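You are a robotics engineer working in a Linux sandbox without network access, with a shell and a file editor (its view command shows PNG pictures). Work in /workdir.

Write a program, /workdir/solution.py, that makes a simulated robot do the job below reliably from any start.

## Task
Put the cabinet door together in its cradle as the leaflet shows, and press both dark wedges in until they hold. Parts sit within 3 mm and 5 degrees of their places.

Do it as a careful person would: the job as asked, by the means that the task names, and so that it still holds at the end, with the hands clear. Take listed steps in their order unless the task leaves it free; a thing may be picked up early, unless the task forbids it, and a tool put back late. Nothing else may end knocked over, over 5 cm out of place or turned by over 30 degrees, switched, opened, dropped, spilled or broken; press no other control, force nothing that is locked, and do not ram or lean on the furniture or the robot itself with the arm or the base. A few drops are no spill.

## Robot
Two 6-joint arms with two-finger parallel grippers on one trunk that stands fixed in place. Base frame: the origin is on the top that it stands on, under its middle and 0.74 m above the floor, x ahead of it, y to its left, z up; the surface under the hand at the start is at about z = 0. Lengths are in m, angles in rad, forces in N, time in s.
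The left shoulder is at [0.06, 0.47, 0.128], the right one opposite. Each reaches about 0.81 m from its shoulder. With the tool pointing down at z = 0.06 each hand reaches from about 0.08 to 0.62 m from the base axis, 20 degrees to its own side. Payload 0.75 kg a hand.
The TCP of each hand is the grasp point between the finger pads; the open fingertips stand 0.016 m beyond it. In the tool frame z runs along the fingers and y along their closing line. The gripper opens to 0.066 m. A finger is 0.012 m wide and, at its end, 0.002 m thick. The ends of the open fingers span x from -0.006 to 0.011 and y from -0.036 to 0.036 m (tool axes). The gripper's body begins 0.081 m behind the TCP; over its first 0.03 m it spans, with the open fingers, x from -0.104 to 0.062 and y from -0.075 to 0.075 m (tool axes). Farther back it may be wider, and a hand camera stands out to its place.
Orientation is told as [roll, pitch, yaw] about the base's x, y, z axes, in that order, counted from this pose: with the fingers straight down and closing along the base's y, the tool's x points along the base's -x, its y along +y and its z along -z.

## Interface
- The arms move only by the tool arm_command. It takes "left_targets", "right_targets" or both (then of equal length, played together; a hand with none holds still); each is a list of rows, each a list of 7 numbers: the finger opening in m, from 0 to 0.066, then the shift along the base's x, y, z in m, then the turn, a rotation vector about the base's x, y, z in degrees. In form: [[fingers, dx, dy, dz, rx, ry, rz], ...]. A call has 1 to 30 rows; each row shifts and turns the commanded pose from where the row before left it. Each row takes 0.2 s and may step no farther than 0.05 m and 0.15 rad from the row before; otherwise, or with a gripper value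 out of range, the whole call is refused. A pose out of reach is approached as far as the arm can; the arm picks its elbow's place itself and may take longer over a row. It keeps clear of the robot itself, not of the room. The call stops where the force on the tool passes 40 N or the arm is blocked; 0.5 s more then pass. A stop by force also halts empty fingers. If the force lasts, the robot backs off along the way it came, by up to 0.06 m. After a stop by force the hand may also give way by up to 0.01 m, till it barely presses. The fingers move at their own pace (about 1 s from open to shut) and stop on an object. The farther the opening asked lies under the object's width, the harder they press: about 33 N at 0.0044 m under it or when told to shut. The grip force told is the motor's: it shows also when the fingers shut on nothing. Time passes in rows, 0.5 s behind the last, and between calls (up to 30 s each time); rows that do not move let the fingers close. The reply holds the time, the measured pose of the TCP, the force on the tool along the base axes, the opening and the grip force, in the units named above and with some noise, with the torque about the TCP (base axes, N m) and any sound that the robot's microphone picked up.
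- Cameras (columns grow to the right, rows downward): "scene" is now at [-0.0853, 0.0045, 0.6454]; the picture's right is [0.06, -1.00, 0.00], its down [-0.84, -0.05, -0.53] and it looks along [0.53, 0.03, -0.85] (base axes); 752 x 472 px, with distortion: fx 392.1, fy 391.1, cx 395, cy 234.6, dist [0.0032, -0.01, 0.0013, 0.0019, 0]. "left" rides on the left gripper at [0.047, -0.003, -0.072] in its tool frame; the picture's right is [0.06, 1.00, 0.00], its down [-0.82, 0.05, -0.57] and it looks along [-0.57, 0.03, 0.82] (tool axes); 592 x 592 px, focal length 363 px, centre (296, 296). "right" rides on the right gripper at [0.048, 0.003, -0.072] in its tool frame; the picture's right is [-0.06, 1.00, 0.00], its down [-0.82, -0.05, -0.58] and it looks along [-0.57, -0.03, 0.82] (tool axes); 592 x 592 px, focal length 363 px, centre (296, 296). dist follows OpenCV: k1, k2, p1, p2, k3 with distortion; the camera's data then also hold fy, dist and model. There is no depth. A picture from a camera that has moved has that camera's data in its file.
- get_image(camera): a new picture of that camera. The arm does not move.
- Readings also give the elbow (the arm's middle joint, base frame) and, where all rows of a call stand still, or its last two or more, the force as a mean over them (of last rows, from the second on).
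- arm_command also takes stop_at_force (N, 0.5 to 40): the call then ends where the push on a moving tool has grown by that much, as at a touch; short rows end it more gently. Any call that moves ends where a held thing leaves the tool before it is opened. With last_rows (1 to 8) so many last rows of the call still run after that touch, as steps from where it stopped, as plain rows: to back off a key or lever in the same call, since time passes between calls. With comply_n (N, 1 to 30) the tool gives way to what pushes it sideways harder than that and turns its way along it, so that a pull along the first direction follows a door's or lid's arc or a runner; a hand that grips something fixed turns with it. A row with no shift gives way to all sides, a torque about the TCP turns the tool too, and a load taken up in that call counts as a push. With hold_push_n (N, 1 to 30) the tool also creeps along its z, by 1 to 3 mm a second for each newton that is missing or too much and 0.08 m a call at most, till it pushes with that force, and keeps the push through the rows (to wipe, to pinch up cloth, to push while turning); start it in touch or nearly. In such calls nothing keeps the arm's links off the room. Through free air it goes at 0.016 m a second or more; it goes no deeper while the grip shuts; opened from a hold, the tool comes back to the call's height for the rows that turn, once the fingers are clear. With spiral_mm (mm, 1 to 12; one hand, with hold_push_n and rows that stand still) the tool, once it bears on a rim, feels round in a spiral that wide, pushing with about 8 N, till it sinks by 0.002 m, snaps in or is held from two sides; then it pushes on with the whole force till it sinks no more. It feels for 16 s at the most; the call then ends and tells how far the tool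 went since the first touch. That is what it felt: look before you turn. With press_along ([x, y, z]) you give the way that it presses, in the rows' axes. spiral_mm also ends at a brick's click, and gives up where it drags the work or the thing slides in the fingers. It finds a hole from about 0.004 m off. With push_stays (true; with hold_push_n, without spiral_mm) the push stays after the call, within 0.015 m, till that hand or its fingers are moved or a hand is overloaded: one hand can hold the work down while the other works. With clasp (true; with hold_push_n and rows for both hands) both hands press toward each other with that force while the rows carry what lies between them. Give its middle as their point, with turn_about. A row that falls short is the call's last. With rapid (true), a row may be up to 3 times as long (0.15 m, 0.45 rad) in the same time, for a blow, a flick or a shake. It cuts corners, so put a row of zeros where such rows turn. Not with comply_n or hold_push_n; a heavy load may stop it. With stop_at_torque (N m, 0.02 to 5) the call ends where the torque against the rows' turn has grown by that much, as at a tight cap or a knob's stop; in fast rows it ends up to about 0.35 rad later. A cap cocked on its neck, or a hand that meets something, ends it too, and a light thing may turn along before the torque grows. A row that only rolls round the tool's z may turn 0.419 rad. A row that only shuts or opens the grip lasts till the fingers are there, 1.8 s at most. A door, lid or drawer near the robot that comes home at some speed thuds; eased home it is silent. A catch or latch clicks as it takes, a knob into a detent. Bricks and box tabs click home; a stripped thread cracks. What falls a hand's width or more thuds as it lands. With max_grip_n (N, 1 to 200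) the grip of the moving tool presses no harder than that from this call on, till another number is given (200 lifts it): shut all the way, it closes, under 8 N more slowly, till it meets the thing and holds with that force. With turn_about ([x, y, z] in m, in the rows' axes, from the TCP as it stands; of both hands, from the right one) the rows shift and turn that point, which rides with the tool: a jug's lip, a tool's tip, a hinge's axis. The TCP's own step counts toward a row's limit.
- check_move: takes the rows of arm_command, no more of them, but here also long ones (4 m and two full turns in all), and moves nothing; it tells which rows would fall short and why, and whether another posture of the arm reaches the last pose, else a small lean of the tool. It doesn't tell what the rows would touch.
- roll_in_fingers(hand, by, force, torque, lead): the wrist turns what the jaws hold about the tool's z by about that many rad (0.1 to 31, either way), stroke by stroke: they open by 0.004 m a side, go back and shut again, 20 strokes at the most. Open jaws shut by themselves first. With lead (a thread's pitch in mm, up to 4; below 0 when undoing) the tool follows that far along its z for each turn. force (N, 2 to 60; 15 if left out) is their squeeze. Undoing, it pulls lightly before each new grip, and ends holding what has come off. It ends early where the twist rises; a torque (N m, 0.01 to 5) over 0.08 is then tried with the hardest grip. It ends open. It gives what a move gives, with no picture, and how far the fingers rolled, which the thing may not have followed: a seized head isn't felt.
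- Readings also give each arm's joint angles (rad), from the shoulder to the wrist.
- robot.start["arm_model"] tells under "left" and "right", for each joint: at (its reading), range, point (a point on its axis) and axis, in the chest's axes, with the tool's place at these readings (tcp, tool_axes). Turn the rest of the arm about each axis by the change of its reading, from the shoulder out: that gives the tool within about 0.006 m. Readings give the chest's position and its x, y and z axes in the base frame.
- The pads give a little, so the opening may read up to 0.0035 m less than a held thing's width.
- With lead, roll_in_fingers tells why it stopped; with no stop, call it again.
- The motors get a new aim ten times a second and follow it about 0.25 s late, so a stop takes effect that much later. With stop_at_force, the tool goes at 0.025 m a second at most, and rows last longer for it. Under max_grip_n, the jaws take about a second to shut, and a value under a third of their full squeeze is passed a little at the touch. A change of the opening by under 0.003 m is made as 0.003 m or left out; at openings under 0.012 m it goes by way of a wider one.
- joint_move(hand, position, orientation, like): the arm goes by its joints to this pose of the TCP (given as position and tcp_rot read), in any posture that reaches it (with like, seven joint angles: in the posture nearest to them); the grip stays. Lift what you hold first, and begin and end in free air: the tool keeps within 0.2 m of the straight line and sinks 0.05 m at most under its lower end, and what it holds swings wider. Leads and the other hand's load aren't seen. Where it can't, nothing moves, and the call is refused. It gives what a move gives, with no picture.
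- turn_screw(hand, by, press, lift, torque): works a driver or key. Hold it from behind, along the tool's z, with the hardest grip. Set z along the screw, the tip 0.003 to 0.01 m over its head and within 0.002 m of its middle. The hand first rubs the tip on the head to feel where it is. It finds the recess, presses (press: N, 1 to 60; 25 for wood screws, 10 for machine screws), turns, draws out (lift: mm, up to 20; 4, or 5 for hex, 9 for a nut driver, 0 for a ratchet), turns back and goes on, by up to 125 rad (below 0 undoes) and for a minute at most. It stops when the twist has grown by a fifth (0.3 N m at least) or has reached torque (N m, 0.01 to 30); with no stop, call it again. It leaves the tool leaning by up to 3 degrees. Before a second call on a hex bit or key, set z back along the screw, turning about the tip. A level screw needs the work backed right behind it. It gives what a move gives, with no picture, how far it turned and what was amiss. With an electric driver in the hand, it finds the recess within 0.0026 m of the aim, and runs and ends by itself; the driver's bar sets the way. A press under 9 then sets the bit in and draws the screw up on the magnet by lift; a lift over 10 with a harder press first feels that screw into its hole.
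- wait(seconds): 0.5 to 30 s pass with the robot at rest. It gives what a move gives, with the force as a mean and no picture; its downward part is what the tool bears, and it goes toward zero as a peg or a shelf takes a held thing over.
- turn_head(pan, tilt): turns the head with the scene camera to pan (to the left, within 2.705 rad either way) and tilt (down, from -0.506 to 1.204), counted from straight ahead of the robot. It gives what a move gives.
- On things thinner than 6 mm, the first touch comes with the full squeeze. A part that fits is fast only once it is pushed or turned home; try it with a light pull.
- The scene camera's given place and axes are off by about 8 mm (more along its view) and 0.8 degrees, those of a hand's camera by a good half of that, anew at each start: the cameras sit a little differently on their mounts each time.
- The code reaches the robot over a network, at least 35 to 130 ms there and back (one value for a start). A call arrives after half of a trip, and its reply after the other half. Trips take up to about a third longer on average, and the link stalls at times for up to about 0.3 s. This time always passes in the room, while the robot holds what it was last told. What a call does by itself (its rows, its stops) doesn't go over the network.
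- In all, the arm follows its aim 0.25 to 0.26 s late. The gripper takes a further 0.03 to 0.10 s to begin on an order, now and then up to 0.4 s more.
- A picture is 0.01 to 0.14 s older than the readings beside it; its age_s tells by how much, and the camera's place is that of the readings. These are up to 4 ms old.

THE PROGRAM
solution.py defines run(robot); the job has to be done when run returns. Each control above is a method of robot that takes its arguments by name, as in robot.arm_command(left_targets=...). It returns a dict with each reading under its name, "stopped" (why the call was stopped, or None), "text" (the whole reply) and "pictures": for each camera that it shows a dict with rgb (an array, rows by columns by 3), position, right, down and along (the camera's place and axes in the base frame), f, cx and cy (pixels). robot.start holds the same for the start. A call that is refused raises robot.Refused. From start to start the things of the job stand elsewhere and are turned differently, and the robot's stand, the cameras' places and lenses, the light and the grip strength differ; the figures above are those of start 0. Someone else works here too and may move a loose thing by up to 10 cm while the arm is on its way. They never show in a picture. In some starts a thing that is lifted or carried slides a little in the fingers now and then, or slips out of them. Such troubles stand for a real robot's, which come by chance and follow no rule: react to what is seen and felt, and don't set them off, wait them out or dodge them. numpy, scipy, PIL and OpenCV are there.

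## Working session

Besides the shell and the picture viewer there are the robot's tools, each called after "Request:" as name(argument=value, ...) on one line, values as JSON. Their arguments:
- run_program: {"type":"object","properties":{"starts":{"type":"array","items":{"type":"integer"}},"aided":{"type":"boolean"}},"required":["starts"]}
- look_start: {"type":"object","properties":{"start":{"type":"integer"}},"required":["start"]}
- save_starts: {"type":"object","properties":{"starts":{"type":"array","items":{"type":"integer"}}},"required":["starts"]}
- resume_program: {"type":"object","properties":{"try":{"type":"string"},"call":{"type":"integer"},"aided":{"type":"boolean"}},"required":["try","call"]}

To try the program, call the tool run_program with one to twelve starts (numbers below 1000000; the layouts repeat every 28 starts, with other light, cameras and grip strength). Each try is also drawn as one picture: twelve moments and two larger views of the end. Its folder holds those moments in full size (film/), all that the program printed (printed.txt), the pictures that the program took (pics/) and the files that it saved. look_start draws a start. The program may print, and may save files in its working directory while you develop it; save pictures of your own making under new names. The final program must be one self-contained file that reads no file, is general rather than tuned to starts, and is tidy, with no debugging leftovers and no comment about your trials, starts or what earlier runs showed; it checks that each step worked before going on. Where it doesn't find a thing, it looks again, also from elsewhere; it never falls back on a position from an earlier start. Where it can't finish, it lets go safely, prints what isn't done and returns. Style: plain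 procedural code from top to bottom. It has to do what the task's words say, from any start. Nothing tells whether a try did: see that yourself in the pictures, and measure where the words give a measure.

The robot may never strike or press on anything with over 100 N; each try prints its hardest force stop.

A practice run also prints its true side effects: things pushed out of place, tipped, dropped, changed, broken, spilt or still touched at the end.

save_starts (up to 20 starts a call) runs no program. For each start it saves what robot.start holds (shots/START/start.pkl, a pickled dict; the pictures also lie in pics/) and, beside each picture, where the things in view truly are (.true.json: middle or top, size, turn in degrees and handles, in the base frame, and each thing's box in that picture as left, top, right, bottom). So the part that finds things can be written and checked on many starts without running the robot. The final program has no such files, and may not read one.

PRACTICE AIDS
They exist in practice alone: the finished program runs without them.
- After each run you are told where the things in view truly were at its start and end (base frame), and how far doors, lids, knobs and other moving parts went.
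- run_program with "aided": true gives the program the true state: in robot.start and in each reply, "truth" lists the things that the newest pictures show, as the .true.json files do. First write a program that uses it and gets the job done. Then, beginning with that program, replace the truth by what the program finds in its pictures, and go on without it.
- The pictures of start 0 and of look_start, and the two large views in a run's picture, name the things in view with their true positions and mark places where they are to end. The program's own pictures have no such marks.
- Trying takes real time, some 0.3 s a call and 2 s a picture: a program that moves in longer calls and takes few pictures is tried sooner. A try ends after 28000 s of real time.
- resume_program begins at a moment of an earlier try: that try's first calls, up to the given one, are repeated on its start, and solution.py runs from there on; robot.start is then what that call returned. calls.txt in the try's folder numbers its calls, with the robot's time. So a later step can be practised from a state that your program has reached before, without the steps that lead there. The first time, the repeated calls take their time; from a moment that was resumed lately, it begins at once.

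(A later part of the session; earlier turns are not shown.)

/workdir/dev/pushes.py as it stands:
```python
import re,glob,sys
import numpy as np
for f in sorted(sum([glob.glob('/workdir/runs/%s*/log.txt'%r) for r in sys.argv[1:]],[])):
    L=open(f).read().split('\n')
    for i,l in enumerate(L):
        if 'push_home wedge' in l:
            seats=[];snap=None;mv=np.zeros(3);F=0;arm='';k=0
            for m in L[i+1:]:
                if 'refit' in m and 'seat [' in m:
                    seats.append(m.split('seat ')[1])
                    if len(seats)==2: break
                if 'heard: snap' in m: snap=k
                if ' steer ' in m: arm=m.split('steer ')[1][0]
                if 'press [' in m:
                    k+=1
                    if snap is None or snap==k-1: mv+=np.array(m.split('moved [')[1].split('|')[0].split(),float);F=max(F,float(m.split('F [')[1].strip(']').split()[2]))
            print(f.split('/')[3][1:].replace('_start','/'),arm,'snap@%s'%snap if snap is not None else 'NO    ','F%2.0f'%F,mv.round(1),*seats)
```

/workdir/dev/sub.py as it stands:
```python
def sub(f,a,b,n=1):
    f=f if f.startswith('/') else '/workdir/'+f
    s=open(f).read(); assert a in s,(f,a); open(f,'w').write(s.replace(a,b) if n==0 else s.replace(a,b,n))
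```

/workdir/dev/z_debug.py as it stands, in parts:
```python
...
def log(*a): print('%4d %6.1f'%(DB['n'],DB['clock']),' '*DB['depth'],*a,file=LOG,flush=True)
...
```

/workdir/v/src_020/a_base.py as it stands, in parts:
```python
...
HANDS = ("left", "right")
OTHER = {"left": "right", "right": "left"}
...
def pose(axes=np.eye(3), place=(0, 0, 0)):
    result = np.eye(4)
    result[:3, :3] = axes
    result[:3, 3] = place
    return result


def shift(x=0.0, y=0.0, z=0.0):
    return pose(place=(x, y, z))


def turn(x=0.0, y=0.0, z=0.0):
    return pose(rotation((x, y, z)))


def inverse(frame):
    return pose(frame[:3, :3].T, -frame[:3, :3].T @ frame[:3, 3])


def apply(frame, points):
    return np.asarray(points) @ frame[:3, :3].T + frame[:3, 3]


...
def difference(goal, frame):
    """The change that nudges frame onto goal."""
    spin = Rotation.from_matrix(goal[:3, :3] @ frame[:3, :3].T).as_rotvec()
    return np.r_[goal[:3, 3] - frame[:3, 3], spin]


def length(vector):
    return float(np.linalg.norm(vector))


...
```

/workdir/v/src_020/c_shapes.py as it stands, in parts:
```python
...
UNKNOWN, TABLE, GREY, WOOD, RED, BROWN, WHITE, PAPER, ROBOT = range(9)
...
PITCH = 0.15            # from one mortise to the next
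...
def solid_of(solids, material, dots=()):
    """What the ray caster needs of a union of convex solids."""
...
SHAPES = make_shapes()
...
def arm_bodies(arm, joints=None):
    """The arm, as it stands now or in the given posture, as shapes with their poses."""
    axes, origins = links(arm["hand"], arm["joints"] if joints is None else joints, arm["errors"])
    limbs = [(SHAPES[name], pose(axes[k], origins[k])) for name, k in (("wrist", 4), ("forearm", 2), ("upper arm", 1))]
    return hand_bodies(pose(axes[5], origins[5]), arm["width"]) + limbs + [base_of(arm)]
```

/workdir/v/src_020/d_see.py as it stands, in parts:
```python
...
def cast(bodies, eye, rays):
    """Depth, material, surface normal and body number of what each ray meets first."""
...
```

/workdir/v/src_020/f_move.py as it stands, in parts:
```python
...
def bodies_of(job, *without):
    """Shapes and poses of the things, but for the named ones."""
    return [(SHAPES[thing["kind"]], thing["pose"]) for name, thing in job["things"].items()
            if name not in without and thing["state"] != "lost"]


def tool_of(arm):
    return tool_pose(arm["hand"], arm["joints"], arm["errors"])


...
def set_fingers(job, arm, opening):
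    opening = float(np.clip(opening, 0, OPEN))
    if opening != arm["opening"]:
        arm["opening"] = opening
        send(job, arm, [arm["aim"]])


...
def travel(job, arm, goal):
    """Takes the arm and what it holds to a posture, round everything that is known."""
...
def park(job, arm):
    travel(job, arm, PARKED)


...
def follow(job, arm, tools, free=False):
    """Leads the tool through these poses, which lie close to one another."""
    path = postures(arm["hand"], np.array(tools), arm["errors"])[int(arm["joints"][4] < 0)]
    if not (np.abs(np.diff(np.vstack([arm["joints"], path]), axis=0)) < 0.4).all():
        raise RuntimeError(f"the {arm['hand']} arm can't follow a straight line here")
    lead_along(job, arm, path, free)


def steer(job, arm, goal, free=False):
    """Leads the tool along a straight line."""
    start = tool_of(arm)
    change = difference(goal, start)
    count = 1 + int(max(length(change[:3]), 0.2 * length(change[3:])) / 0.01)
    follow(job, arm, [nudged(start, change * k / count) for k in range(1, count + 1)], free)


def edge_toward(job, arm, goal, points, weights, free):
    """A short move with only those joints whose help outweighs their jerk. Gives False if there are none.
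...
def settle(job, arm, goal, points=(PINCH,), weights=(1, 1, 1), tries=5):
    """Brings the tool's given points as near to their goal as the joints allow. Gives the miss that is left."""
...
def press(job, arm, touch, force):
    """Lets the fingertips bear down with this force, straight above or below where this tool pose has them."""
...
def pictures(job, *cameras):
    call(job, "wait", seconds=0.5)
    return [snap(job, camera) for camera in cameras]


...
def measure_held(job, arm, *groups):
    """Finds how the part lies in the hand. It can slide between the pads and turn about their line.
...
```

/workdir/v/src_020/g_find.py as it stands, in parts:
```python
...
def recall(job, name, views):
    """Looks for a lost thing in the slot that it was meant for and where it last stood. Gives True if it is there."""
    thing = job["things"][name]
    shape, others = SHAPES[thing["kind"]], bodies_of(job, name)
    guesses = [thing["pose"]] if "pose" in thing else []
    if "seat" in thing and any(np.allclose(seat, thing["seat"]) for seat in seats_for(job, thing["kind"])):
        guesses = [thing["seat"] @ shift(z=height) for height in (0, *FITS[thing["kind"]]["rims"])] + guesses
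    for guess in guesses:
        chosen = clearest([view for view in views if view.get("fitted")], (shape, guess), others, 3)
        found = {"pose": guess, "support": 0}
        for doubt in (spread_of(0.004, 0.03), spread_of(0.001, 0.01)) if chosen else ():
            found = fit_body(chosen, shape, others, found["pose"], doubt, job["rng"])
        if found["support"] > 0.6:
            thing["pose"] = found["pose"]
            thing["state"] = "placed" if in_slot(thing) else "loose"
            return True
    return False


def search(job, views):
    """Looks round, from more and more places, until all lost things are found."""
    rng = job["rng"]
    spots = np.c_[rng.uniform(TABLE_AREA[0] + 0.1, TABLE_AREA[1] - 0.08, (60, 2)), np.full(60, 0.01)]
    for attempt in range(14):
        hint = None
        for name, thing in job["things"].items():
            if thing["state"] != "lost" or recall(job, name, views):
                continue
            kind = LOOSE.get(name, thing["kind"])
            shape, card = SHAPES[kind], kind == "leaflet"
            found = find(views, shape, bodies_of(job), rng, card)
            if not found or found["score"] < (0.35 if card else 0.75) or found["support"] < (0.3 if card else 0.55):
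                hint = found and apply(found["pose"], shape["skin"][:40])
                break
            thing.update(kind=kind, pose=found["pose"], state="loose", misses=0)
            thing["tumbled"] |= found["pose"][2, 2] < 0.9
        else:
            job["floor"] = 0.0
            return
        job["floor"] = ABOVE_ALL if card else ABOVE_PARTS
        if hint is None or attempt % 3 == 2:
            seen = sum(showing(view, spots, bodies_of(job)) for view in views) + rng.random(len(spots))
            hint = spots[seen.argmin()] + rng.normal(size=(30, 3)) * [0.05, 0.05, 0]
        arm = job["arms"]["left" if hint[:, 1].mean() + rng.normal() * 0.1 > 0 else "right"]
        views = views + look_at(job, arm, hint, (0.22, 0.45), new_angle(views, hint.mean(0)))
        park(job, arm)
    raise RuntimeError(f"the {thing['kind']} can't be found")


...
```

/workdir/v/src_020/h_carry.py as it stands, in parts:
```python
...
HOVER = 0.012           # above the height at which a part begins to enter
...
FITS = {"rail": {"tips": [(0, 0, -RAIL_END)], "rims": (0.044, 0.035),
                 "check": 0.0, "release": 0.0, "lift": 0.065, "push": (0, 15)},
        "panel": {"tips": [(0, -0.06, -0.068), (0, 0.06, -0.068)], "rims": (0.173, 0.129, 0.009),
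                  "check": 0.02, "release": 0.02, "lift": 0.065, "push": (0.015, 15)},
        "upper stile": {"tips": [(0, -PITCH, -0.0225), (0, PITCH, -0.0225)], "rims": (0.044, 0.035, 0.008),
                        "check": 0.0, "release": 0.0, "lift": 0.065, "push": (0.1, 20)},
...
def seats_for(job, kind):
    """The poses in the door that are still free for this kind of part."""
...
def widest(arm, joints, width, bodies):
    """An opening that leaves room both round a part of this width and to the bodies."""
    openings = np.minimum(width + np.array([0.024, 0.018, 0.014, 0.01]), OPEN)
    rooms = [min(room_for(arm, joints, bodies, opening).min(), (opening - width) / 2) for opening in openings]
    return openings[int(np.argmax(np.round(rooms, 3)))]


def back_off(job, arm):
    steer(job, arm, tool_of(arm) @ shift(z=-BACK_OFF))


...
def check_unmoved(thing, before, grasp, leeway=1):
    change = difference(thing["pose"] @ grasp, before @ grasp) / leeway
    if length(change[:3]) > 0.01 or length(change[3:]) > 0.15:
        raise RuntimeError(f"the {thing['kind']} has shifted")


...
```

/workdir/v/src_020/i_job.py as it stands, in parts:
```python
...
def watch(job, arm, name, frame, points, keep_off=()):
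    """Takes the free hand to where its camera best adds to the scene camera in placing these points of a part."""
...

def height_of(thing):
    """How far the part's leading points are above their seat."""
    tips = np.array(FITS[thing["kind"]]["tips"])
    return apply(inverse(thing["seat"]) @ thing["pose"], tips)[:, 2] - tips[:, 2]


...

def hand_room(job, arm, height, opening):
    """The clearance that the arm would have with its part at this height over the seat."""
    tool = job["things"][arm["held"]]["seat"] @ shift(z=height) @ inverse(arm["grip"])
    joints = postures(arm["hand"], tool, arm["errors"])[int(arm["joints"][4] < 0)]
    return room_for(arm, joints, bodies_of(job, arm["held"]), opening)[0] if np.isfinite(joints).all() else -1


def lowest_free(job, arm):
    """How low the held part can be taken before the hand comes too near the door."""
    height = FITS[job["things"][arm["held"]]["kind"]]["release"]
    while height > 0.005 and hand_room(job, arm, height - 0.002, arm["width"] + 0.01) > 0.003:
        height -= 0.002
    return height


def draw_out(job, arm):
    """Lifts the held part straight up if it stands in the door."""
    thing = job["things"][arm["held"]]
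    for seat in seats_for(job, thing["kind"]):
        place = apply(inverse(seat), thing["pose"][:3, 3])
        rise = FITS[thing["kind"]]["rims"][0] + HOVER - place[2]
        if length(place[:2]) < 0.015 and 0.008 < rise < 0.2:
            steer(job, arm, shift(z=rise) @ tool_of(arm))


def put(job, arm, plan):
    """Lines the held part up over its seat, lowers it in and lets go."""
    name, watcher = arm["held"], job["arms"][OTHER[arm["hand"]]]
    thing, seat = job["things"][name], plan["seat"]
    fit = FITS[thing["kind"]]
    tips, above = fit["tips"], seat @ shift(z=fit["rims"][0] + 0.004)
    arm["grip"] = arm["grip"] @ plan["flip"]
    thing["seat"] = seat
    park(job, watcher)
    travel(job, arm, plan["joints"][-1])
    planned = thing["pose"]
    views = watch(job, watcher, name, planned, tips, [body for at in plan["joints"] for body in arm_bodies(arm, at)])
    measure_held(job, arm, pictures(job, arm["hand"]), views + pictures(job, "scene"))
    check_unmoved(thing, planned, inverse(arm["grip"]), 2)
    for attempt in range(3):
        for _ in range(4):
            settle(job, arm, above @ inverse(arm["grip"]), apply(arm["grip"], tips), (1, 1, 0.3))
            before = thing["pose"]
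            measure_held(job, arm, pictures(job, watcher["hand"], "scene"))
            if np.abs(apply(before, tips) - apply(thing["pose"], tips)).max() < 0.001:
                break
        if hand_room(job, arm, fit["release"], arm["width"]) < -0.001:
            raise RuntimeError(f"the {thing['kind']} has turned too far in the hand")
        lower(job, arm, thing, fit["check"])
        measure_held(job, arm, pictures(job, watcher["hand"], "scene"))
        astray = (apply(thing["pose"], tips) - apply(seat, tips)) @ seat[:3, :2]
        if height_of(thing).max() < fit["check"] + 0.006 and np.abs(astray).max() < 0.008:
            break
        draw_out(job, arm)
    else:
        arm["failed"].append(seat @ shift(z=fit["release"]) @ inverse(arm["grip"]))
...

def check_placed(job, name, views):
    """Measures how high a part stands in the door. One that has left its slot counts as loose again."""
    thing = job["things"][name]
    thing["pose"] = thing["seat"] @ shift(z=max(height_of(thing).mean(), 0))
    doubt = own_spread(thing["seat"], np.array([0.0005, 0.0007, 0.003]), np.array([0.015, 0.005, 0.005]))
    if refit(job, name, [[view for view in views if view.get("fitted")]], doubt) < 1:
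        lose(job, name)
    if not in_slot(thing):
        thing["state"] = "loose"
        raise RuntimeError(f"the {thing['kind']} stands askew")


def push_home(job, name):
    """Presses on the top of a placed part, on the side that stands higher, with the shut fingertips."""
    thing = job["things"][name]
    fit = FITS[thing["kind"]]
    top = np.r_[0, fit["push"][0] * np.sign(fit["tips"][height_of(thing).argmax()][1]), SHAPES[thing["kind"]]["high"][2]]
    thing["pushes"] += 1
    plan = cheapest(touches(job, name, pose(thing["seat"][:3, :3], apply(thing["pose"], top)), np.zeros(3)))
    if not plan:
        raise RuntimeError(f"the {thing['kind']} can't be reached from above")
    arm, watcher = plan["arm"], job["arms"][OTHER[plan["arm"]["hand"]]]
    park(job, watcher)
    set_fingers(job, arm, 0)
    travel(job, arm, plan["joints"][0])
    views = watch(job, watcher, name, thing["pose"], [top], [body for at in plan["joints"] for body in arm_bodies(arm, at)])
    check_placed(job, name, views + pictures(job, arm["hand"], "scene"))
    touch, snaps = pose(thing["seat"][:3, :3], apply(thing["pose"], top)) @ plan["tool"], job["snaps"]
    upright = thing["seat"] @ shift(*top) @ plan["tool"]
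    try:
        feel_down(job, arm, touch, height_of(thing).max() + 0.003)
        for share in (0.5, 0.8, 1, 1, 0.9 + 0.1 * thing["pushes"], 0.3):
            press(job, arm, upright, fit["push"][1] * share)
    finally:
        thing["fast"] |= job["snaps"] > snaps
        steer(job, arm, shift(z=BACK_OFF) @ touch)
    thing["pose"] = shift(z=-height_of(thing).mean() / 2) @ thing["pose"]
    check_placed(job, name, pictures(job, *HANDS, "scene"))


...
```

```bash
cd /workdir; export OMP_NUM_THREADS=1 OPENBLAS_NUM_THREADS=1; for s in 67 80 82; do echo == $s; grep -B14 -A8 TROUBLE runs/020_start$s/log.txt | grep -v "snap " | cut -c1-200; done; python3 dev/pushes.py 020 | cut -c1-150
```

```text
== 67
 552  667.4     edge [[8.0, 8.7, 4.3], [6.3, 8.7, 5.7]] -> [[8.3, 8.6, 3.8], [6.5, 8.6, 5.2]] F [-2. 12.  8.]
 552  667.4     wiggle 133.9
 553  671.5      -> [139.01 138.87]
 554  672.5     edge [[8.3, 6.6, 5.1], [6.2, 6.6, 4.9]] -> [[7.4, 6.4, 4.8], [5.0, 6.3, 4.5]] F [2. 6. 7.]
 554  672.5     wiggle 133.9
 555  676.7      -> [139.39 138.28]
 556  677.7     edge [[6.1, 6.2, 5.6], [4.6, 6.2, 4.4]] -> [[7.2, 5.7, 5.7], [4.5, 5.7, 4.5]] F [-1.  6.  6.]
 556  677.7     wiggle 133.8
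 557  681.9      -> [133.84 133.88]
 560  683.0    refit panel 2 1 559:s0.87 w0.48 n144 moved [0.0 -5.2 0.7|-33.3 0.0 -0.2] seat [1.0 -4.0 134.6|-33.3 0.2 0.1]
 561  686.0    steer l [0.0 0.0 50.4|0.0 0.0 0.0] miss [-2.5 -0.5 0.2|0.2 0.1 -0.2] F [-3.  4. -0.]
 561  686.0    settle 
 561  686.0  TROUBLE the left arm can't follow a straight line here
 561  686.0  deliver 
 561  686.0   hand_over to right clx ap[ 0.  -0.3  1. ] pin[  0  10 -14]
 569  693.9    refit panel 2 1 568:s0.85 w0.34 n94 569:s0.90 w0.51 n66 moved [0.3 0.0 0.7|-0.1 0.1 0.1] seat [-103.5 -18.1 279.8|-60.7 -4.5 -40.0]
 571  699.0    REFUSED joint_move it found no way there; nothing moved
 571  699.0    REFUSED joint_move it found no way there; nothing moved
== 80
 472  570.4     -> 0.7
 475  571.5    refit panel 2 1 474:s0.92 w0.41 n184 moved [-0.2 0.3 0.2|0.2 -0.0 -0.3] seat [-1.0 -0.4 178.6|0.2 -0.5 -0.3]
 475  571.5    settle 
 476  573.5     edge [[-0.7, -0.2, 1.4], [-0.0, -0.2, 1.8]] -> [[0.4, 1.8, 1.1], [-0.1, 1.8, 2.3]] F [ 0.  1. -1.]
 477  574.6     edge [[0.4, 1.8, 1.1], [-0.1, 1.8, 2.3]] -> [[-1.3, -0.1, 0.7], [-1.1, -0.1, 1.1]] F [-2. -1. -2.]
 478  575.6     edge [[-1.3, -0.1, 0.7], [-1.1, -0.1, 1.1]] -> [[-0.8, -0.6, 0.8], [-0.4, -0.6, 1.2]] F [-0.  0. -1.]
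 479  576.7     edge [[-0.8, -0.6, 0.8], [-0.4, -0.6, 1.2]] -> [[0.9, -0.9, 0.8], [1.1, -0.9, 1.3]] F [ 0.  1. -0.]
 480  577.8     edge [[0.9, -0.9, 0.8], [1.1, -0.9, 1.3]] -> [[0.9, -0.9, 0.6], [1.1, -0.9, 1.1]] F [-0. -1. -0.]
 480  577.8     -> 1.5
 483  578.9    refit panel 2 1 482:s0.94 w0.42 n190 moved [-0.1 0.0 -0.4|-0.0 -0.0 0.0] seat [0.4 -1.1 177.3|0.2 -0.4 -0.1]
 483  578.9  TROUBLE the panel has turned too far in the hand
 483  578.9  deliver 
 483  578.9   hand_over to left clx ap[-0.  -0.5  0.9] pin[  0 -10 -28]
 491  588.2    refit panel 2 1 490:s0.79 w0.51 n68 491:s0.88 w0.47 n87 moved [-1.2 2.7 -5.3|2.3 1.9 0.3] seat [-99.2 14.4 250.8|32.3 9.6 43.6]
 498  599.5    refit panel 2 1 498:s0.95 w0.50 n60 moved [-0.8 0.7 -0.8|0.3 0.2 0.1] seat [-99.0 15.2 250.8|32.8 9.6 43.6]
 498  599.5    close_on 
== 82
 258  315.5    close_on 
 258  315.5     settle 
 259  317.1      steer l [-1.4 -9.8 -15.5|0.5 0.3 0.1] miss [-0.2 1.0 -1.0|-0.1 0.3 0.1] F [-2.  1.  1.]
 260  318.1      edge [[-0.3, 1.0, -1.0]] -> [[1.6, -1.2, 0.2]] F [-3.  1.  1.]
 260  318.1      -> 2.1
 261  318.9     steer l [-2.8 -3.6 -8.8|0.5 0.2 0.0] miss [-0.2 -0.6 -0.2|-0.0 0.1 0.0] F [0. 1. 0.]
 262  319.7     steer l [-1.0 -4.2 -8.5|0.0 -0.1 -0.0] miss [-0.2 0.2 -0.5|0.2 0.1 0.0] F [-0.  1.  0.]
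 263  320.5     steer l [-1.0 -5.0 -8.2|-0.2 -0.1 -0.0] miss [-1.4 0.3 -1.5|0.4 0.4 0.0] F [-1.  0.  1.]
 263  320.5     settle 
 264  321.5      edge [[-1.5, 0.4, -1.5]] -> [[-0.9, -0.7, -1.2]] F [ 0. -1.  1.]
 265  322.5      edge [[-0.9, -0.7, -1.2]] -> [[-1.1, 1.0, -3.2]] F [ 3. -1. -2.]
 266  323.5      edge [[-1.1, 1.0, -3.2]] -> [[0.2, 2.9, -2.9]] F [ 1.  0. -2.]
 266  323.5      -> 4.1
 267  325.0     steer l [5.2 21.4 39.2|0.0 0.0 0.0] miss [-0.7 -0.6 1.1|0.0 -0.2 -0.0] F [ 0. -1. -1.]
 267  325.0  TROUBLE the fingers did not get hold of the rail
 271  328.9  take_one ['rail 1']
 271  328.9   pick rail 1 left cly ap[0.9 0.  0.5] pin[-4  0 16] cost 0.6
 278  338.5    refit rail 1 1 277:s0.85 w0.70 n24 278:s0.86 w0.63 n143 moved [0.2 0.6 0.0|-1.1 0.5 -0.1] [429.7  126.62   8.96]
 278  338.5    close_on 
 278  338.5     settle Traceback (most recent call last):
  File "/workdir/dev/pushes.py", line 16, in <module>
    if snap is None or snap==k-1: mv+=np.array(m.split('moved [')[1].split('|')[0].split(),float);F=max(F,float(m.split('F [')[1].strip(']').split()[2]))
                                                                                                          ~~~~~^^^^^^^^^^^^^^^^^^^^^^^^^^^^^^^^^^^^^^^^^
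ValueError: could not convert string to float: '13.]'
```

```bash
cd /workdir; export OMP_NUM_THREADS=1 OPENBLAS_NUM_THREADS=1; sed -i "s/m.split('F \[')\[1\].strip('\]')/m.split('F [')[1].split(']')[0]/" dev/pushes.py; python3 dev/pushes.py 020 | cut -c1-150; awk '$1>=505 && $1<=553' runs/020_start67/log.txt | grep -v "snap " | cut -c1-190 | tail -42
```

```text
20/58 l snap@0 F13 [-0.4 -0.2 -1.6] [-0.2 0.6 1.8|-0.2 -0.0 0.0] [-0.1 0.3 0.7|-0.1 0.0 -0.0]
20/58 r snap@0 F14 [ 0.2  0.3 -1.1] [0.0 0.2 1.4|-0.1 -0.0 -0.0] [0.0 0.1 0.2|0.0 -0.0 -0.0]
20/66 l snap@0 F14 [ 0.1 -0.2 -0.9] [0.3 0.5 1.9|-0.1 0.1 0.0] [0.2 0.6 0.8|-0.1 0.0 0.0]
20/66 r snap@0 F14 [-0.7 -0.6 -0.1] [-0.2 -0.0 1.5|-0.0 -0.0 -0.0] [-0.2 -0.0 0.3|0.2 -0.0 0.0]
20/67 l snap@0 F14 [-1.5  0.4 -1.2] [0.6 -0.3 2.1|0.1 0.1 0.0] [0.3 -0.3 1.0|0.1 0.0 0.0]
20/67 r snap@0 F13 [-1.3 -0.7 -1.8] [0.5 0.5 1.3|-0.3 0.1 0.0] [0.3 0.8 0.2|-0.4 0.0 -0.0]
20/72 l snap@0 F14 [-1.9  0.2 -1.1] [0.5 -1.0 2.3|-1.1 0.7 0.0] [0.6 -0.1 0.8|0.0 0.1 0.0]
20/72 r snap@0 F14 [-0.3  0.1 -1.3] [0.2 0.1 1.7|-0.0 0.0 0.0] [-0.0 0.2 0.4|-0.2 -0.0 0.0]
20/74 l snap@0 F14 [-2.   0.8 -0.9] [0.5 -0.0 1.2|-0.1 0.1 0.0] [0.3 -0.1 0.0|0.1 0.0 0.0]
20/74 r NO     F28 [-0.4 -0.9 -1.7] [-0.4 1.2 1.3|-0.5 -0.0 -0.0] [-0.8 1.5 0.3|-3.5 0.1 -0.0]
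20/74 r NO     F26 [ 0.2  0.4 -0.2] [-0.6 1.3 -0.0|-3.6 -0.3 -0.2] [-0.6 1.5 -0.2|-3.3 -0.3 -0.1]
20/74 r NO     F27 [ 0.5 -0.4 -1.6] [-0.1 0.7 1.3|-0.3 -0.0 -0.0] [-0.3 1.6 0.0|-2.8 -0.2 -0.1]
20/74 r snap@3 F27 [-0.3  2.  -0.3] [-0.3 0.9 0.8|-3.5 -0.0 0.0] [-0.1 0.5 0.6|-0.1 0.0 0.0]
20/77 l snap@0 F15 [-0.8  0.7 -1. ] [0.0 0.2 1.7|-0.1 0.0 -0.0] [-0.0 0.1 0.7|-0.1 0.0 -0.0]
20/77 r snap@0 F13 [-0.2 -0.7 -0.9] [0.0 -0.4 1.1|0.3 0.0 -0.0] [-0.3 -0.2 -0.0|0.2 -0.0 -0.0]
20/79 l snap@0 F13 [ 0.  -0.1 -1. ] [0.7 0.2 1.8|-0.0 0.1 0.0] [0.2 0.3 0.8|-0.1 0.0 0.0]
20/79 r snap@0 F15 [ 0.  -1.3 -1. ] [0.2 0.2 1.4|0.1 0.0 -0.0] [0.2 0.2 0.3|-0.0 0.0 0.0]
20/80 r snap@0 F14 [ 0.5  0.  -1.1] [0.5 0.4 1.9|-0.1 0.0 0.0] [0.9 0.6 0.1|0.4 -0.1 0.1]
20/80 l NO     F26 [ 0.9  2.  -1.8] [-0.6 0.1 1.5|-0.2 -0.0 0.0] [-0.9 1.5 0.4|-2.5 -0.0 0.2]
20/80 l snap@0 F15 [ 0.3 -2.  -0.5] [-1.0 2.3 -1.1|-1.8 -0.1 -0.0] [-0.9 0.8 -1.2|0.3 -0.2 0.1]
20/81 l snap@0 F14 [-0.4  0.  -1.1] [-0.0 0.3 1.5|-0.2 0.0 0.0] [0.4 0.2 0.3|-0.3 0.3 -0.0]
20/81 r NO     F26 [-0.6 -1.2 -1.3] [-0.1 -0.2 -0.5|0.0 -0.0 0.0] [-0.3 1.3 -1.7|-1.4 -0.2 -0.1]
20/81 r snap@5 F26 [-0.1  2.2  0.1] [-0.2 1.9 0.9|-1.7 -0.0 0.0] [-0.2 0.4 1.3|-0.8 0.0 0.1]
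20/82 l snap@0 F14 [ 0.1 -0.1 -1.5] [0.3 0.4 1.9|-0.2 0.0 -0.0] [0.3 0.3 0.8|-0.0 0.0 0.0]
20/82 r snap@0 F13 [-0.5 -1.9 -1.5] [0.4 0.3 1.3|-0.2 0.1 -0.0] [0.6 0.1 0.0|-0.2 0.1 -0.0]
 505  611.3      edge [[-0.6, 0.2, 0.8]] -> [[2.5, 1.0, 0.8]] F [-1.  2.  0.]
 506  612.3      edge [[2.5, 1.0, 0.8]] -> [[2.3, 0.0, -0.5]] F [-1.  1. -0.]
 506  612.3      -> 2.4
 508  614.4     -> width 0.0154
 510  617.0    steer r [1.0 -30.9 32.7|0.0 0.0 0.0] miss [-1.6 -0.2 1.2|0.3 -0.1 0.3] F [-1. -3. -4.]
 513  618.0    refit panel 2 1 512:s0.85 w0.44 n51 513:s0.75 w0.45 n21 moved [-2.0 -0.2 1.6|0.6 0.1 -0.2] [205.23 -59.82 433.14]
 516  622.6   put panel 2 left seat [318.41 103.39 116.  ] cost 0.0
 517  625.4    REFUSED joint_move it found no way there; nothing moved
 531  640.4    refit panel 2 1 529:s0.95 w0.49 n54 527:s0.86 w0.47 n156 moved [0.0 -0.3 -0.1|0.6 0.4 -0.3] seat [0.6 1.2 181.8|0.9 0.5 -0.4]
 531  640.4    settle 
 532  642.1     edge [[-0.4, 2.4, 3.8], [0.4, 2.3, 5.8]] -> [[-0.4, 0.9, -1.2], [-0.3, 0.9, -0.7]] F [ 2. -4.  1.]
 533  643.1     edge [[-0.4, 0.9, -1.2], [-0.3, 0.9, -0.7]] -> [[0.0, -0.1, -1.4], [0.0, -0.1, -1.3]] F [ 2. -1.  0.]
 534  644.1     edge [[0.0, -0.1, -1.4], [0.0, -0.1, -1.3]] -> [[-0.1, -0.1, -1.3], [-0.0, -0.1, -1.2]] F [ 2. -2. -1.]
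 535  645.1     edge [[-0.1, -0.1, -1.3], [-0.0, -0.1, -1.2]] -> [[-1.1, 0.7, -1.3], [-1.0, 0.7, -0.9]] F [ 2. -2. -0.]
 536  646.1     edge [[-1.1, 0.7, -1.3], [-1.0, 0.7, -0.9]] -> [[-0.5, 0.3, -1.3], [-0.4, 0.3, -0.7]] F [ 2. -2. -1.]
 536  646.1     -> 0.7
 539  647.1    refit panel 2 1 538:s0.86 w0.47 n166 moved [0.3 0.1 0.3|0.1 0.2 -0.0] seat [-0.5 0.0 176.6|0.3 0.0 -0.1]
 539  647.1    lower 
 540  649.0     edge [[-0.6, 0.4, 4.6], [-0.4, 0.4, 5.4]] -> [[-0.6, -2.1, 2.8], [-0.2, -2.1, 2.2]] F [ 2. -3.  0.]
 541  650.0     edge [[-0.6, -2.1, 5.3], [-0.2, -2.1, 4.7]] -> [[-0.5, 1.5, 1.4], [-0.4, 1.4, 2.1]] F [-2.  1.  2.]
 542  651.0     edge [[-0.5, 1.5, 4.7], [-0.4, 1.4, 5.3]] -> [[1.3, 0.8, 4.6], [1.3, 0.8, 3.4]] F [ 1. -1.  4.]
 542  651.0     wiggle 165.8
 543  655.2      -> [169.8  168.95]
 544  656.2     edge [[1.2, -0.6, 10.4], [1.2, -0.6, 9.6]] -> [[0.9, 0.3, 8.2], [0.2, 0.3, 6.9]] F [ 2. -0.  6.]
 544  656.2     wiggle 159.4
 545  660.4      -> [166.86 165.08]
 546  661.4     edge [[1.8, 0.2, 10.9], [0.9, 0.2, 9.1]] -> [[0.6, 2.6, 6.7], [0.2, 2.6, 6.6]] F [-2.  6.  6.]
 547  662.4     edge [[0.6, 2.6, 10.0], [0.2, 2.6, 10.0]] -> [[3.8, 3.0, 4.8], [2.8, 3.0, 4.7]] F [ 2.  5. 10.]
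 548  663.4     edge [[3.8, 3.0, 10.1], [2.8, 3.0, 9.9]] -> [[4.5, 4.9, 4.6], [3.5, 4.9, 3.8]] F [-0.  9. 12.]
 549  664.4     edge [[4.5, 4.9, 10.4], [3.5, 4.9, 9.6]] -> [[4.9, 4.9, 5.4], [3.3, 4.8, 5.5]] F [-2. 10.  8.]
 550  665.4     edge [[4.9, 4.9, 10.0], [3.3, 4.8, 10.0]] -> [[5.8, 6.4, 6.4], [4.0, 6.4, 6.2]] F [ 0. 10. 10.]
 551  666.4     edge [[5.8, 6.4, 10.1], [4.0, 6.4, 9.9]] -> [[8.0, 8.7, 4.9], [6.3, 8.7, 6.3]] F [-2. 16.  9.]
 552  667.4     edge [[8.0, 8.7, 4.3], [6.3, 8.7, 5.7]] -> [[8.3, 8.6, 3.8], [6.5, 8.6, 5.2]] F [-2. 12.  8.]
 552  667.4     wiggle 133.9
 553  671.5      -> [139.01 138.87]
```

```bash
cd /workdir; export OMP_NUM_THREADS=1 OPENBLAS_NUM_THREADS=1; cat > dev/lowers.py <<'EOF'
import re,glob,sys,collections
import numpy as np
C=collections.Counter()
for f in sorted(sum([glob.glob('/workdir/runs/%s*/log.txt'%r) for r in sys.argv[1:]],[])):
    L=open(f).read().split('\n');kind=None;prev=''
    for i,l in enumerate(L):
        m=re.search(r' put (\w+) ',l)
        if m: kind=m.group(1)
        if l.endswith(' lower '):
            w=[];F=0;lat=0;end=None;k=0
            for m in L[i+1:]:
                if 'wiggle' in m: w.append(m.split()[-1])
                elif ' edge ' in m:
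                    k+=1;F=max(F,np.abs(np.array(m.split('F [')[1].split(']')[0].split(),float)).max());lat=max(lat,np.abs(np.array(eval(m.split('->')[1].split('F')[0]))[:,:2]).max())
                elif 'refit' in m: end=m.split('moved')[1];break
                elif 'steer' in m or 'TROUBLE' in m or m.endswith(' lower '): break
            if end:
                C[kind]+=1
                if w or lat>4: print(f.split('/')[3][1:].replace('_start','/'),l.split()[0],kind,'wig',w,'F%.0f lat%.1f'%(F,lat),end)
print(C)
EOF
python3 dev/lowers.py 019 020 | cut -c1-200
```

```text
19/0 246 rail wig ['42.2'] F4 lat1.8  [0.3 0.0 0.1|0.3 -0.2 0.0] seat [-1.4 0.1 0.0|0.1 -0.3 0.3]
19/10 524 panel wig ['124.4', '114.9', '104.2'] F12 lat11.1  [0.2 4.1 4.6|12.2 -1.2 -0.1] seat [-3.3 -3.9 118.7|10.1 -1.8 -0.9]
19/10 559 panel wig ['26.9', '24.6', '25.2'] F16 lat4.1  [-0.9 1.2 0.6|2.3 1.0 0.3] seat [0.8 -2.0 36.0|0.8 0.3 0.5]
19/10 588 panel wig ['27.6', '29.6', '29.6'] F22 lat4.8  [-0.7 1.2 0.6|2.4 0.6 -0.0] seat [0.6 -1.6 39.9|1.2 -0.1 0.0]
19/12 153 rail wig ['41.8', '27.7'] F5 lat1.4  [0.3 0.4 0.0|0.3 -0.0 0.4] seat [0.5 -1.0 0.2|0.2 -0.3 0.7]
19/12 360 panel wig ['123.4'] F4 lat1.8  [-5.5 2.1 5.2|1.1 1.3 0.3] seat [-4.6 2.6 22.7|0.6 1.7 0.3]
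19/12 692 upper wig ['14.3'] F11 lat1.1  [-0.2 0.1 -0.0|-0.2 0.2 0.1] seat [-0.1 0.4 0.0|0.0 -0.0 -0.0]
19/12 754 wedge wig ['25.3', '25.3'] F10 lat2.3  [-0.2 0.2 -0.2|0.2 0.1 -0.0] seat [-0.9 -0.2 17.2|-0.5 -0.3 -0.1]
19/12 865 wedge wig ['29.0', '23.5'] F2 lat1.8  [-0.0 0.1 -0.0|0.3 -0.1 0.0] seat [-1.0 0.2 16.5|-0.1 -0.1 0.4]
19/17 176 rail wig ['42.6', '35.1', '-2.0'] F4 lat2.3  [1.4 0.4 1.4|-0.9 0.9 0.2] seat [-0.6 -0.0 0.8|0.7 -1.0 0.1]
19/17 363 rail wig ['40.1'] F4 lat1.6  [0.2 -0.1 0.5|0.2 1.5 -3.6] seat [0.2 -0.4 1.0|0.3 1.6 -3.3]
19/17 737 upper wig ['10.7', '4.4'] F5 lat2.5  [0.3 0.0 -0.1|0.4 -0.3 -0.2] seat [-0.9 -0.0 -0.2|0.1 -0.0 -0.2]
19/17 905 wedge wig ['32.7', '25.3'] F5 lat0.8  [0.6 0.7 0.4|0.3 -0.3 0.3] seat [1.1 0.7 14.6|0.2 -0.3 -0.0]
19/19 614 panel wig ['123.3', '122.1'] F6 lat2.2  [-0.1 0.3 -0.3|2.0 0.1 -0.1] seat [1.1 -0.6 17.6|2.1 0.1 -0.0]
19/19 878 wedge wig ['25.0'] F4 lat2.3  [-0.3 0.3 0.3|-0.0 -0.1 0.0] seat [-0.5 0.3 17.6|-0.0 -0.0 -0.3]
19/24 539 upper wig ['4.7'] F5 lat1.7  [-0.5 0.5 0.2|0.0 0.2 0.1] seat [0.5 0.5 -0.1|0.1 0.0 -0.0]
19/24 607 wedge wig ['25.5', '25.4'] F10 lat1.8  [0.1 0.5 0.1|0.4 -0.1 -0.1] seat [0.1 0.1 18.0|-0.4 0.3 0.1]
19/24 804 wedge wig ['23.9', '23.7', '23.6'] F8 lat2.3  [0.1 2.1 -0.6|1.6 -0.3 0.1] seat [1.1 1.6 27.6|0.5 -0.8 0.2]
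19/24 832 wedge wig ['26.4', '25.2', '25.1'] F11 lat0.8  [-0.3 1.6 0.9|1.9 -0.3 0.0] seat [-0.3 1.1 30.8|1.2 -0.7 -0.1]
19/24 857 wedge wig ['16.0', '16.0'] F7 lat1.0  [0.0 1.0 4.8|5.3 -0.2 -0.2] seat [-1.2 1.0 25.7|4.7 -0.6 -0.3]
19/24 898 wedge wig ['16.0', '16.0', '16.0'] F12 lat1.5  [0.0 -0.5 0.5|-0.1 0.0 0.2] seat [-0.8 -1.2 25.0|-1.3 -0.6 0.4]
19/24 926 wedge wig ['16.0', '16.0', '16.0'] F11 lat0.9  [0.2 -0.2 0.4|-0.2 0.0 0.2] seat [0.4 -1.0 23.0|-1.1 -0.5 0.0]
19/3 128 rail wig ['38.4'] F7 lat2.0  [0.4 0.9 -0.4|1.2 0.0 0.3] seat [1.4 -1.1 0.9|1.3 0.6 0.5]
19/4 757 wedge wig ['24.3'] F4 lat1.9  [-0.1 -0.2 -0.2|-0.4 -0.0 -0.0] seat [0.3 -1.3 14.7|-0.7 -0.1 0.3]
19/5 445 rail wig ['27.3'] F4 lat1.4  [-2.9 -1.4 1.6|-0.1 -0.2 -1.3] seat [1.9 1.0 1.5|0.0 0.3 -1.1]
19/5 706 upper wig ['11.0', '4.2'] F5 lat1.8  [0.0 0.0 0.0|-0.1 0.2 0.1] seat [-1.0 0.9 2.4|0.6 -0.2 0.1]
19/5 936 wedge wig ['25.0', '25.3'] F7 lat1.5  [0.0 0.1 0.5|-1.7 0.2 -0.1] seat [-1.0 -0.1 15.7|1.8 -0.7 0.1]
19/7 241 rail wig ['42.3', '36.5', '28.6'] F7 lat3.2  [1.1 0.4 -0.8|-1.3 0.6 0.3] seat [-0.0 -0.5 24.0|1.5 -0.5 0.5]
19/7 268 rail wig ['31.6', '-2.0'] F7 lat3.2  [1.3 0.8 0.2|-1.3 0.5 0.4] seat [-1.0 -1.1 0.7|1.0 -0.3 0.6]
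19/7 434 panel wig ['124.4', '122.8'] F6 lat1.7  [-0.2 1.0 -1.2|-1.5 -0.7 0.1] seat [0.4 1.9 17.3|-2.0 -0.2 0.0]
20/58 499 panel wig ['123.4', '121.9', '115.7'] F6 lat2.4  [0.0 3.0 2.1|7.4 -0.2 -0.1] seat [-2.9 -1.3 123.1|6.1 -0.7 -0.5]
20/66 756 wedge wig ['25.6'] F6 lat1.4  [-0.3 0.1 -0.3|-0.2 -0.0 -0.0] seat [1.0 -0.1 14.0|0.2 0.3 0.7]
20/67 539 panel wig ['165.8', '159.4', '133.9', '133.9', '133.8'] F16 lat8.7  [0.0 -5.2 0.7|-33.3 0.0 -0.2] seat [1.0 -4.0 134.6|-33.3 0.2 0.1]
20/71 190 rail wig ['30.0'] F5 lat2.6  [0.5 0.1 0.0|-0.0 0.5 -0.4] seat [0.2 0.9 0.8|-0.8 0.5 -0.8]
20/74 638 upper wig ['38.9'] F5 lat2.4  [-0.2 0.1 -0.2|0.3 -0.0 0.1] seat [-0.3 0.2 -0.3|0.0 -0.2 0.1]
20/77 282 rail wig ['27.2', '-2.0'] F5 lat2.5  [0.4 0.5 0.3|0.8 -0.1 0.7] seat [-0.3 -1.2 -0.1|0.7 -0.4 0.4]
20/77 463 panel wig ['115.5', '110.0', '106.5'] F9 lat9.2  [0.9 3.7 3.7|12.3 -0.7 -0.1] seat [-5.7 -4.3 118.3|10.3 -1.1 -0.9]
20/77 701 wedge wig ['25.1'] F7 lat1.7  [-0.4 0.5 -0.2|0.6 0.2 -0.0] seat [-1.0 1.0 18.3|0.8 0.1 0.2]
20/79 469 panel wig ['123.1', '106.4', '106.1'] F20 lat5.7  [-0.1 -0.9 0.2|1.7 0.2 -0.3] seat [-0.0 -1.0 18.3|1.9 0.5 -0.2]
20/80 445 panel wig ['172.8', '124.2', '122.6', '121.7'] F5 lat2.0  [-0.1 -1.7 1.5|-3.8 0.1 0.1] seat [-3.3 -1.6 126.9|-3.3 -0.3 0.4]
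20/80 544 panel wig ['123.6'] F4 lat2.5  [-0.8 -0.1 -0.2|0.1 0.2 -0.0] seat [-0.4 -0.5 19.9|0.9 0.2 0.2]
20/81 211 rail wig ['30.4', '30.0', '29.6'] F10 lat1.9  [0.4 0.2 0.2|0.3 -0.3 -0.2] seat [-0.4 0.6 34.8|0.8 -0.7 -0.1]
20/81 366 panel wig ['124.7'] F4 lat1.4  [-0.5 1.4 0.2|0.6 0.3 -0.2] seat [-0.6 1.3 17.5|0.1 0.4 -0.2]
Counter({'rail': 71, 'panel': 62, 'wedge': 62, 'upper': 22})
```

```bash
cd /workdir; export OMP_NUM_THREADS=1 OPENBLAS_NUM_THREADS=1; cat > /tmp/p4.py <<'EOF'
exec(open('/workdir/dev/sub.py').read())
sub('src/g_find.py','''            if not found or found["score"] < (0.35 if card else 0.75) or found["support"] < (0.3 if card else 0.55):''',
'''            support, score = (found["support"], found["score"]) if found else (0, 0)
            if support < (0.3 if card else 0.55) or support + score < (0.7 if card else 1.38):''')
sub('src/h_carry.py','''    thing = job["things"][name]
    thing["moves"] += 1
    place = thing["pose"][:3, 3]
    depth = cast([(SHAPES[thing["kind"]], thing["pose"])], place + [0, 0, 1], np.array([[0, 0, -1.0]]))[0][0]
    spot = shift(*place + [0, 0, 1 - depth])
''','''    thing = job["things"][name]
    thing["moves"] += 1
    place, shape = thing["pose"][:3, 3], SHAPES[thing["kind"]]
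    aside = shape["high"] * (shape["high"] == shape["high"].max()) * job["rng"].uniform(-0.7, 0.7) * (thing["moves"] > 2)
    above = apply(thing["pose"], aside) + [0, 0, 1]
    hull = solid_of([np.vstack(shape["solids"])], WOOD)
    spot = shift(*above - [0, 0, cast([(hull, thing["pose"])], above, np.array([[0, 0, -1.0]]))[0][0]])
''')
sub('src/i_job.py','''    touch, snaps = pose(thing["seat"][:3, :3], apply(thing["pose"], top)) @ plan["tool"], job["snaps"]
    upright = thing["seat"] @ shift(*top) @ plan["tool"]
''','''    touch, snaps = pose(thing["seat"][:3, :3], apply(thing["pose"], top)) @ plan["tool"], job["snaps"]
''')
sub('src/i_job.py','''        for share in (0.5, 0.8, 1, 1, 0.9 + 0.1 * thing["pushes"], 0.3):
            press(job, arm, upright, fit["push"][1] * share)''','''        for share in (0.5, 0.7, 0.9, 1, 1, 0.3):
            if thing["kind"] == "wedge" and job["snaps"] == snaps:
                top[1] -= 0.0008        # it only snaps fast if its head doesn't lean outward
            press(job, arm, thing["seat"] @ shift(*top) @ plan["tool"], fit["push"][1] * share)''')
s=open('/workdir/src/i_job.py').read()
a=s.index('def height_of');b=s.index('def hand_room')
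s=s[:a]+'''def tips_of(thing):
    """How far each of the part's leading points is from its place in the door, along the seat's axes."""
    tips = np.array(FITS[thing["kind"]]["tips"])
    return apply(inverse(thing["seat"]) @ thing["pose"], tips) - tips


def height_of(thing):
    return tips_of(thing)[:, 2]


def astray(thing):
    return np.abs(tips_of(thing)[:, :2]).max()


def line_up(job, arm, watcher):
    """Brings the held part's leading points just over the first rim that they have to pass."""
    thing = job["things"][arm["held"]]
    fit = FITS[thing["kind"]]
    for _ in range(4):
        if hand_room(job, arm, fit["release"], arm["width"]) < -0.001:
            raise RuntimeError(f"the {thing['kind']} has turned too far in the hand")
        settle(job, arm, thing["seat"] @ shift(z=fit["rims"][0] + 0.004) @ inverse(arm["grip"]),
               apply(arm["grip"], fit["tips"]), (1, 1, 0.3))
        before = tips_of(thing)
        measure_held(job, arm, pictures(job, watcher["hand"], "scene"))
        if np.abs(before - tips_of(thing)).max() < 0.001:
            return


def wiggle(job, arm, thing, height, radius):
    """Moves the part round in small circles while it bears lightly on what has stopped it."""
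    twist = radius / PITCH if thing["kind"] == "upper stile" else 0
    follow(job, arm, [thing["seat"] @ shift(radius * np.cos(angle) * (not twist or angle < 7), radius * np.sin(angle), height)
                      @ turn(z=twist * np.cos(angle) * (angle > 7)) @ inverse(arm["grip"])
                      for angle in np.arange(17) * np.pi / 4] + [thing["seat"] @ shift(z=height) @ inverse(arm["grip"])])


def lower(job, arm, thing, stop, radius):
    """Lowers the lined-up part to this height. Where it catches or is turned aside, it ends after a wiggle."""
    fit = FITS[thing["kind"]]
    height, stalls = height_of(thing).mean(), 0
    while height > stop + 0.001 and stalls < 3:
        near_rim = any(-0.006 < height - rim < 0.012 for rim in fit["rims"])
        aim = max(height - (0.005 if near_rim else 0.01), stop - 0.002)
        edge_toward(job, arm, thing["seat"] @ shift(z=aim) @ inverse(arm["grip"]), apply(arm["grip"], fit["tips"]),
                    (1, 1, 0.7), False)
        if height - height_of(thing).mean() < 0.3 * (height - aim) or astray(thing) > 0.004:
            if height > stop + 0.003:
                return wiggle(job, arm, thing, max(aim, height - 0.007), radius)
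            stalls += 1
        height = height_of(thing).mean()


def ease_in(job, arm, watcher):
    """Lowers the part to where it is checked, and looks at it after each catch. Gives True if it is in its slot."""
    thing = job["things"][arm["held"]]
    check = FITS[thing["kind"]]["check"]
    for radius in (0.0017, 0.0023, 0.0029, 0.0029, 0.0017):
        lower(job, arm, thing, check, radius)
        measure_held(job, arm, pictures(job, watcher["hand"], "scene"))
        if length(difference(thing["pose"], thing["seat"])[3:]) > 0.12 or astray(thing) > 0.008:
            break
        if height_of(thing).max() < check + 0.005:
            return True
    return False


'''+s[b:]
a=s.index('def draw_out');b=s.index('def check_placed')
s=s[:a]+'''def draw_out(job, arm):
    """Lifts the held part straight up if it stands in the door."""
    thing = job["things"][arm["held"]]
    corners = np.vstack(SHAPES[thing["kind"]]["solids"])
    for seat in seats_for(job, thing["kind"]):
        height = apply(thing["pose"], corners)[:, 2].min() - apply(seat, corners)[:, 2].min()
        rise = FITS[thing["kind"]]["rims"][0] + HOVER - height
        if length(thing["pose"][:2, 3] - seat[:2, 3]) < 0.02 and 0.008 < rise < 0.2:
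            steer(job, arm, shift(z=rise) @ tool_of(arm))


def put(job, arm, plan):
    """Lines the held part up over its seat, lowers it in and lets go."""
    name, watcher = arm["held"], job["arms"][OTHER[arm["hand"]]]
    thing, seat = job["things"][name], plan["seat"]
    fit = FITS[thing["kind"]]
    arm["grip"] = arm["grip"] @ plan["flip"]
    thing["seat"] = seat
    park(job, watcher)
    travel(job, arm, plan["joints"][-1])
    planned = thing["pose"]
    views = watch(job, watcher, name, planned, fit["tips"], [body for at in plan["joints"] for body in arm_bodies(arm, at)])
    measure_held(job, arm, pictures(job, arm["hand"]), views + pictures(job, "scene"))
    check_unmoved(thing, planned, inverse(arm["grip"]), 2)
    for _ in range(3):
        line_up(job, arm, watcher)
        if ease_in(job, arm, watcher):
            break
        draw_out(job, arm)
    else:
        arm["failed"].append(seat @ shift(z=fit["release"]) @ inverse(arm["grip"]))
        raise RuntimeError(f"the {thing['kind']} doesn't go in")
    thing["pose"] = seat @ shift(z=height_of(thing).mean())
    arm["grip"] = inverse(tool_of(arm)) @ thing["pose"]
    lower(job, arm, thing, lowest_free(job, arm), 0.0012)
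    arm["held"] = None
    thing.update(state="placed", pushes=0, puts=thing["puts"] + 1, pose=seat @ shift(z=height_of(thing).mean() / 2))
    set_fingers(job, arm, widest(arm, plan["joints"][:2], arm["width"], bodies_of(job, name)))
    back_off(job, arm)
    check_placed(job, name, pictures(job, *HANDS, "scene"))


'''+s[b:]
open('/workdir/src/i_job.py','w').write(s)
EOF
python3 /tmp/p4.py
for r in runs/01[3-9]_* runs/020_*; do awk -v r=$r '/ (pick|put|hand_over|scoop|set_down) /{last=$1" "$2" "$3" "$4" "$5" "$6} /width 0/{t0=$2} /TROUBLE.*slipped/{print substr(r,6),"@"$1,"dt",$2-t0,"last:",last; f=1} f&&/-> score/{print "      found",$5,$6,$9,$10,$11,$12;f=0}' $r/log.txt; done
```

```text
015_start29 @662 dt 4.5 last: 661 744.4 put wedge 1 right
      found 0.88 s0.00 [365.46 78.08 69.35] 
019_start10 @753 dt 1.9 last: 734 835.5 pick upper stile left
      found 1.13 s0.94 [ 81.23 114.61 21.85]
019_start10 @798 dt 7.2 last: 773 880.4 pick upper stile left
      found 1.03 s0.79 [41.7 89.68 9.41] 
019_start10 @838 dt 11 last: 815 927.2 pick upper stile left
      found 1.03 s0.88 [ 50.84 101.07 9.18]
020_start71 @540 dt 5.6 last: 539 599.4 put upper stile left
      found 1.10 s0.92 [236.59 10.64 21.79] 
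```

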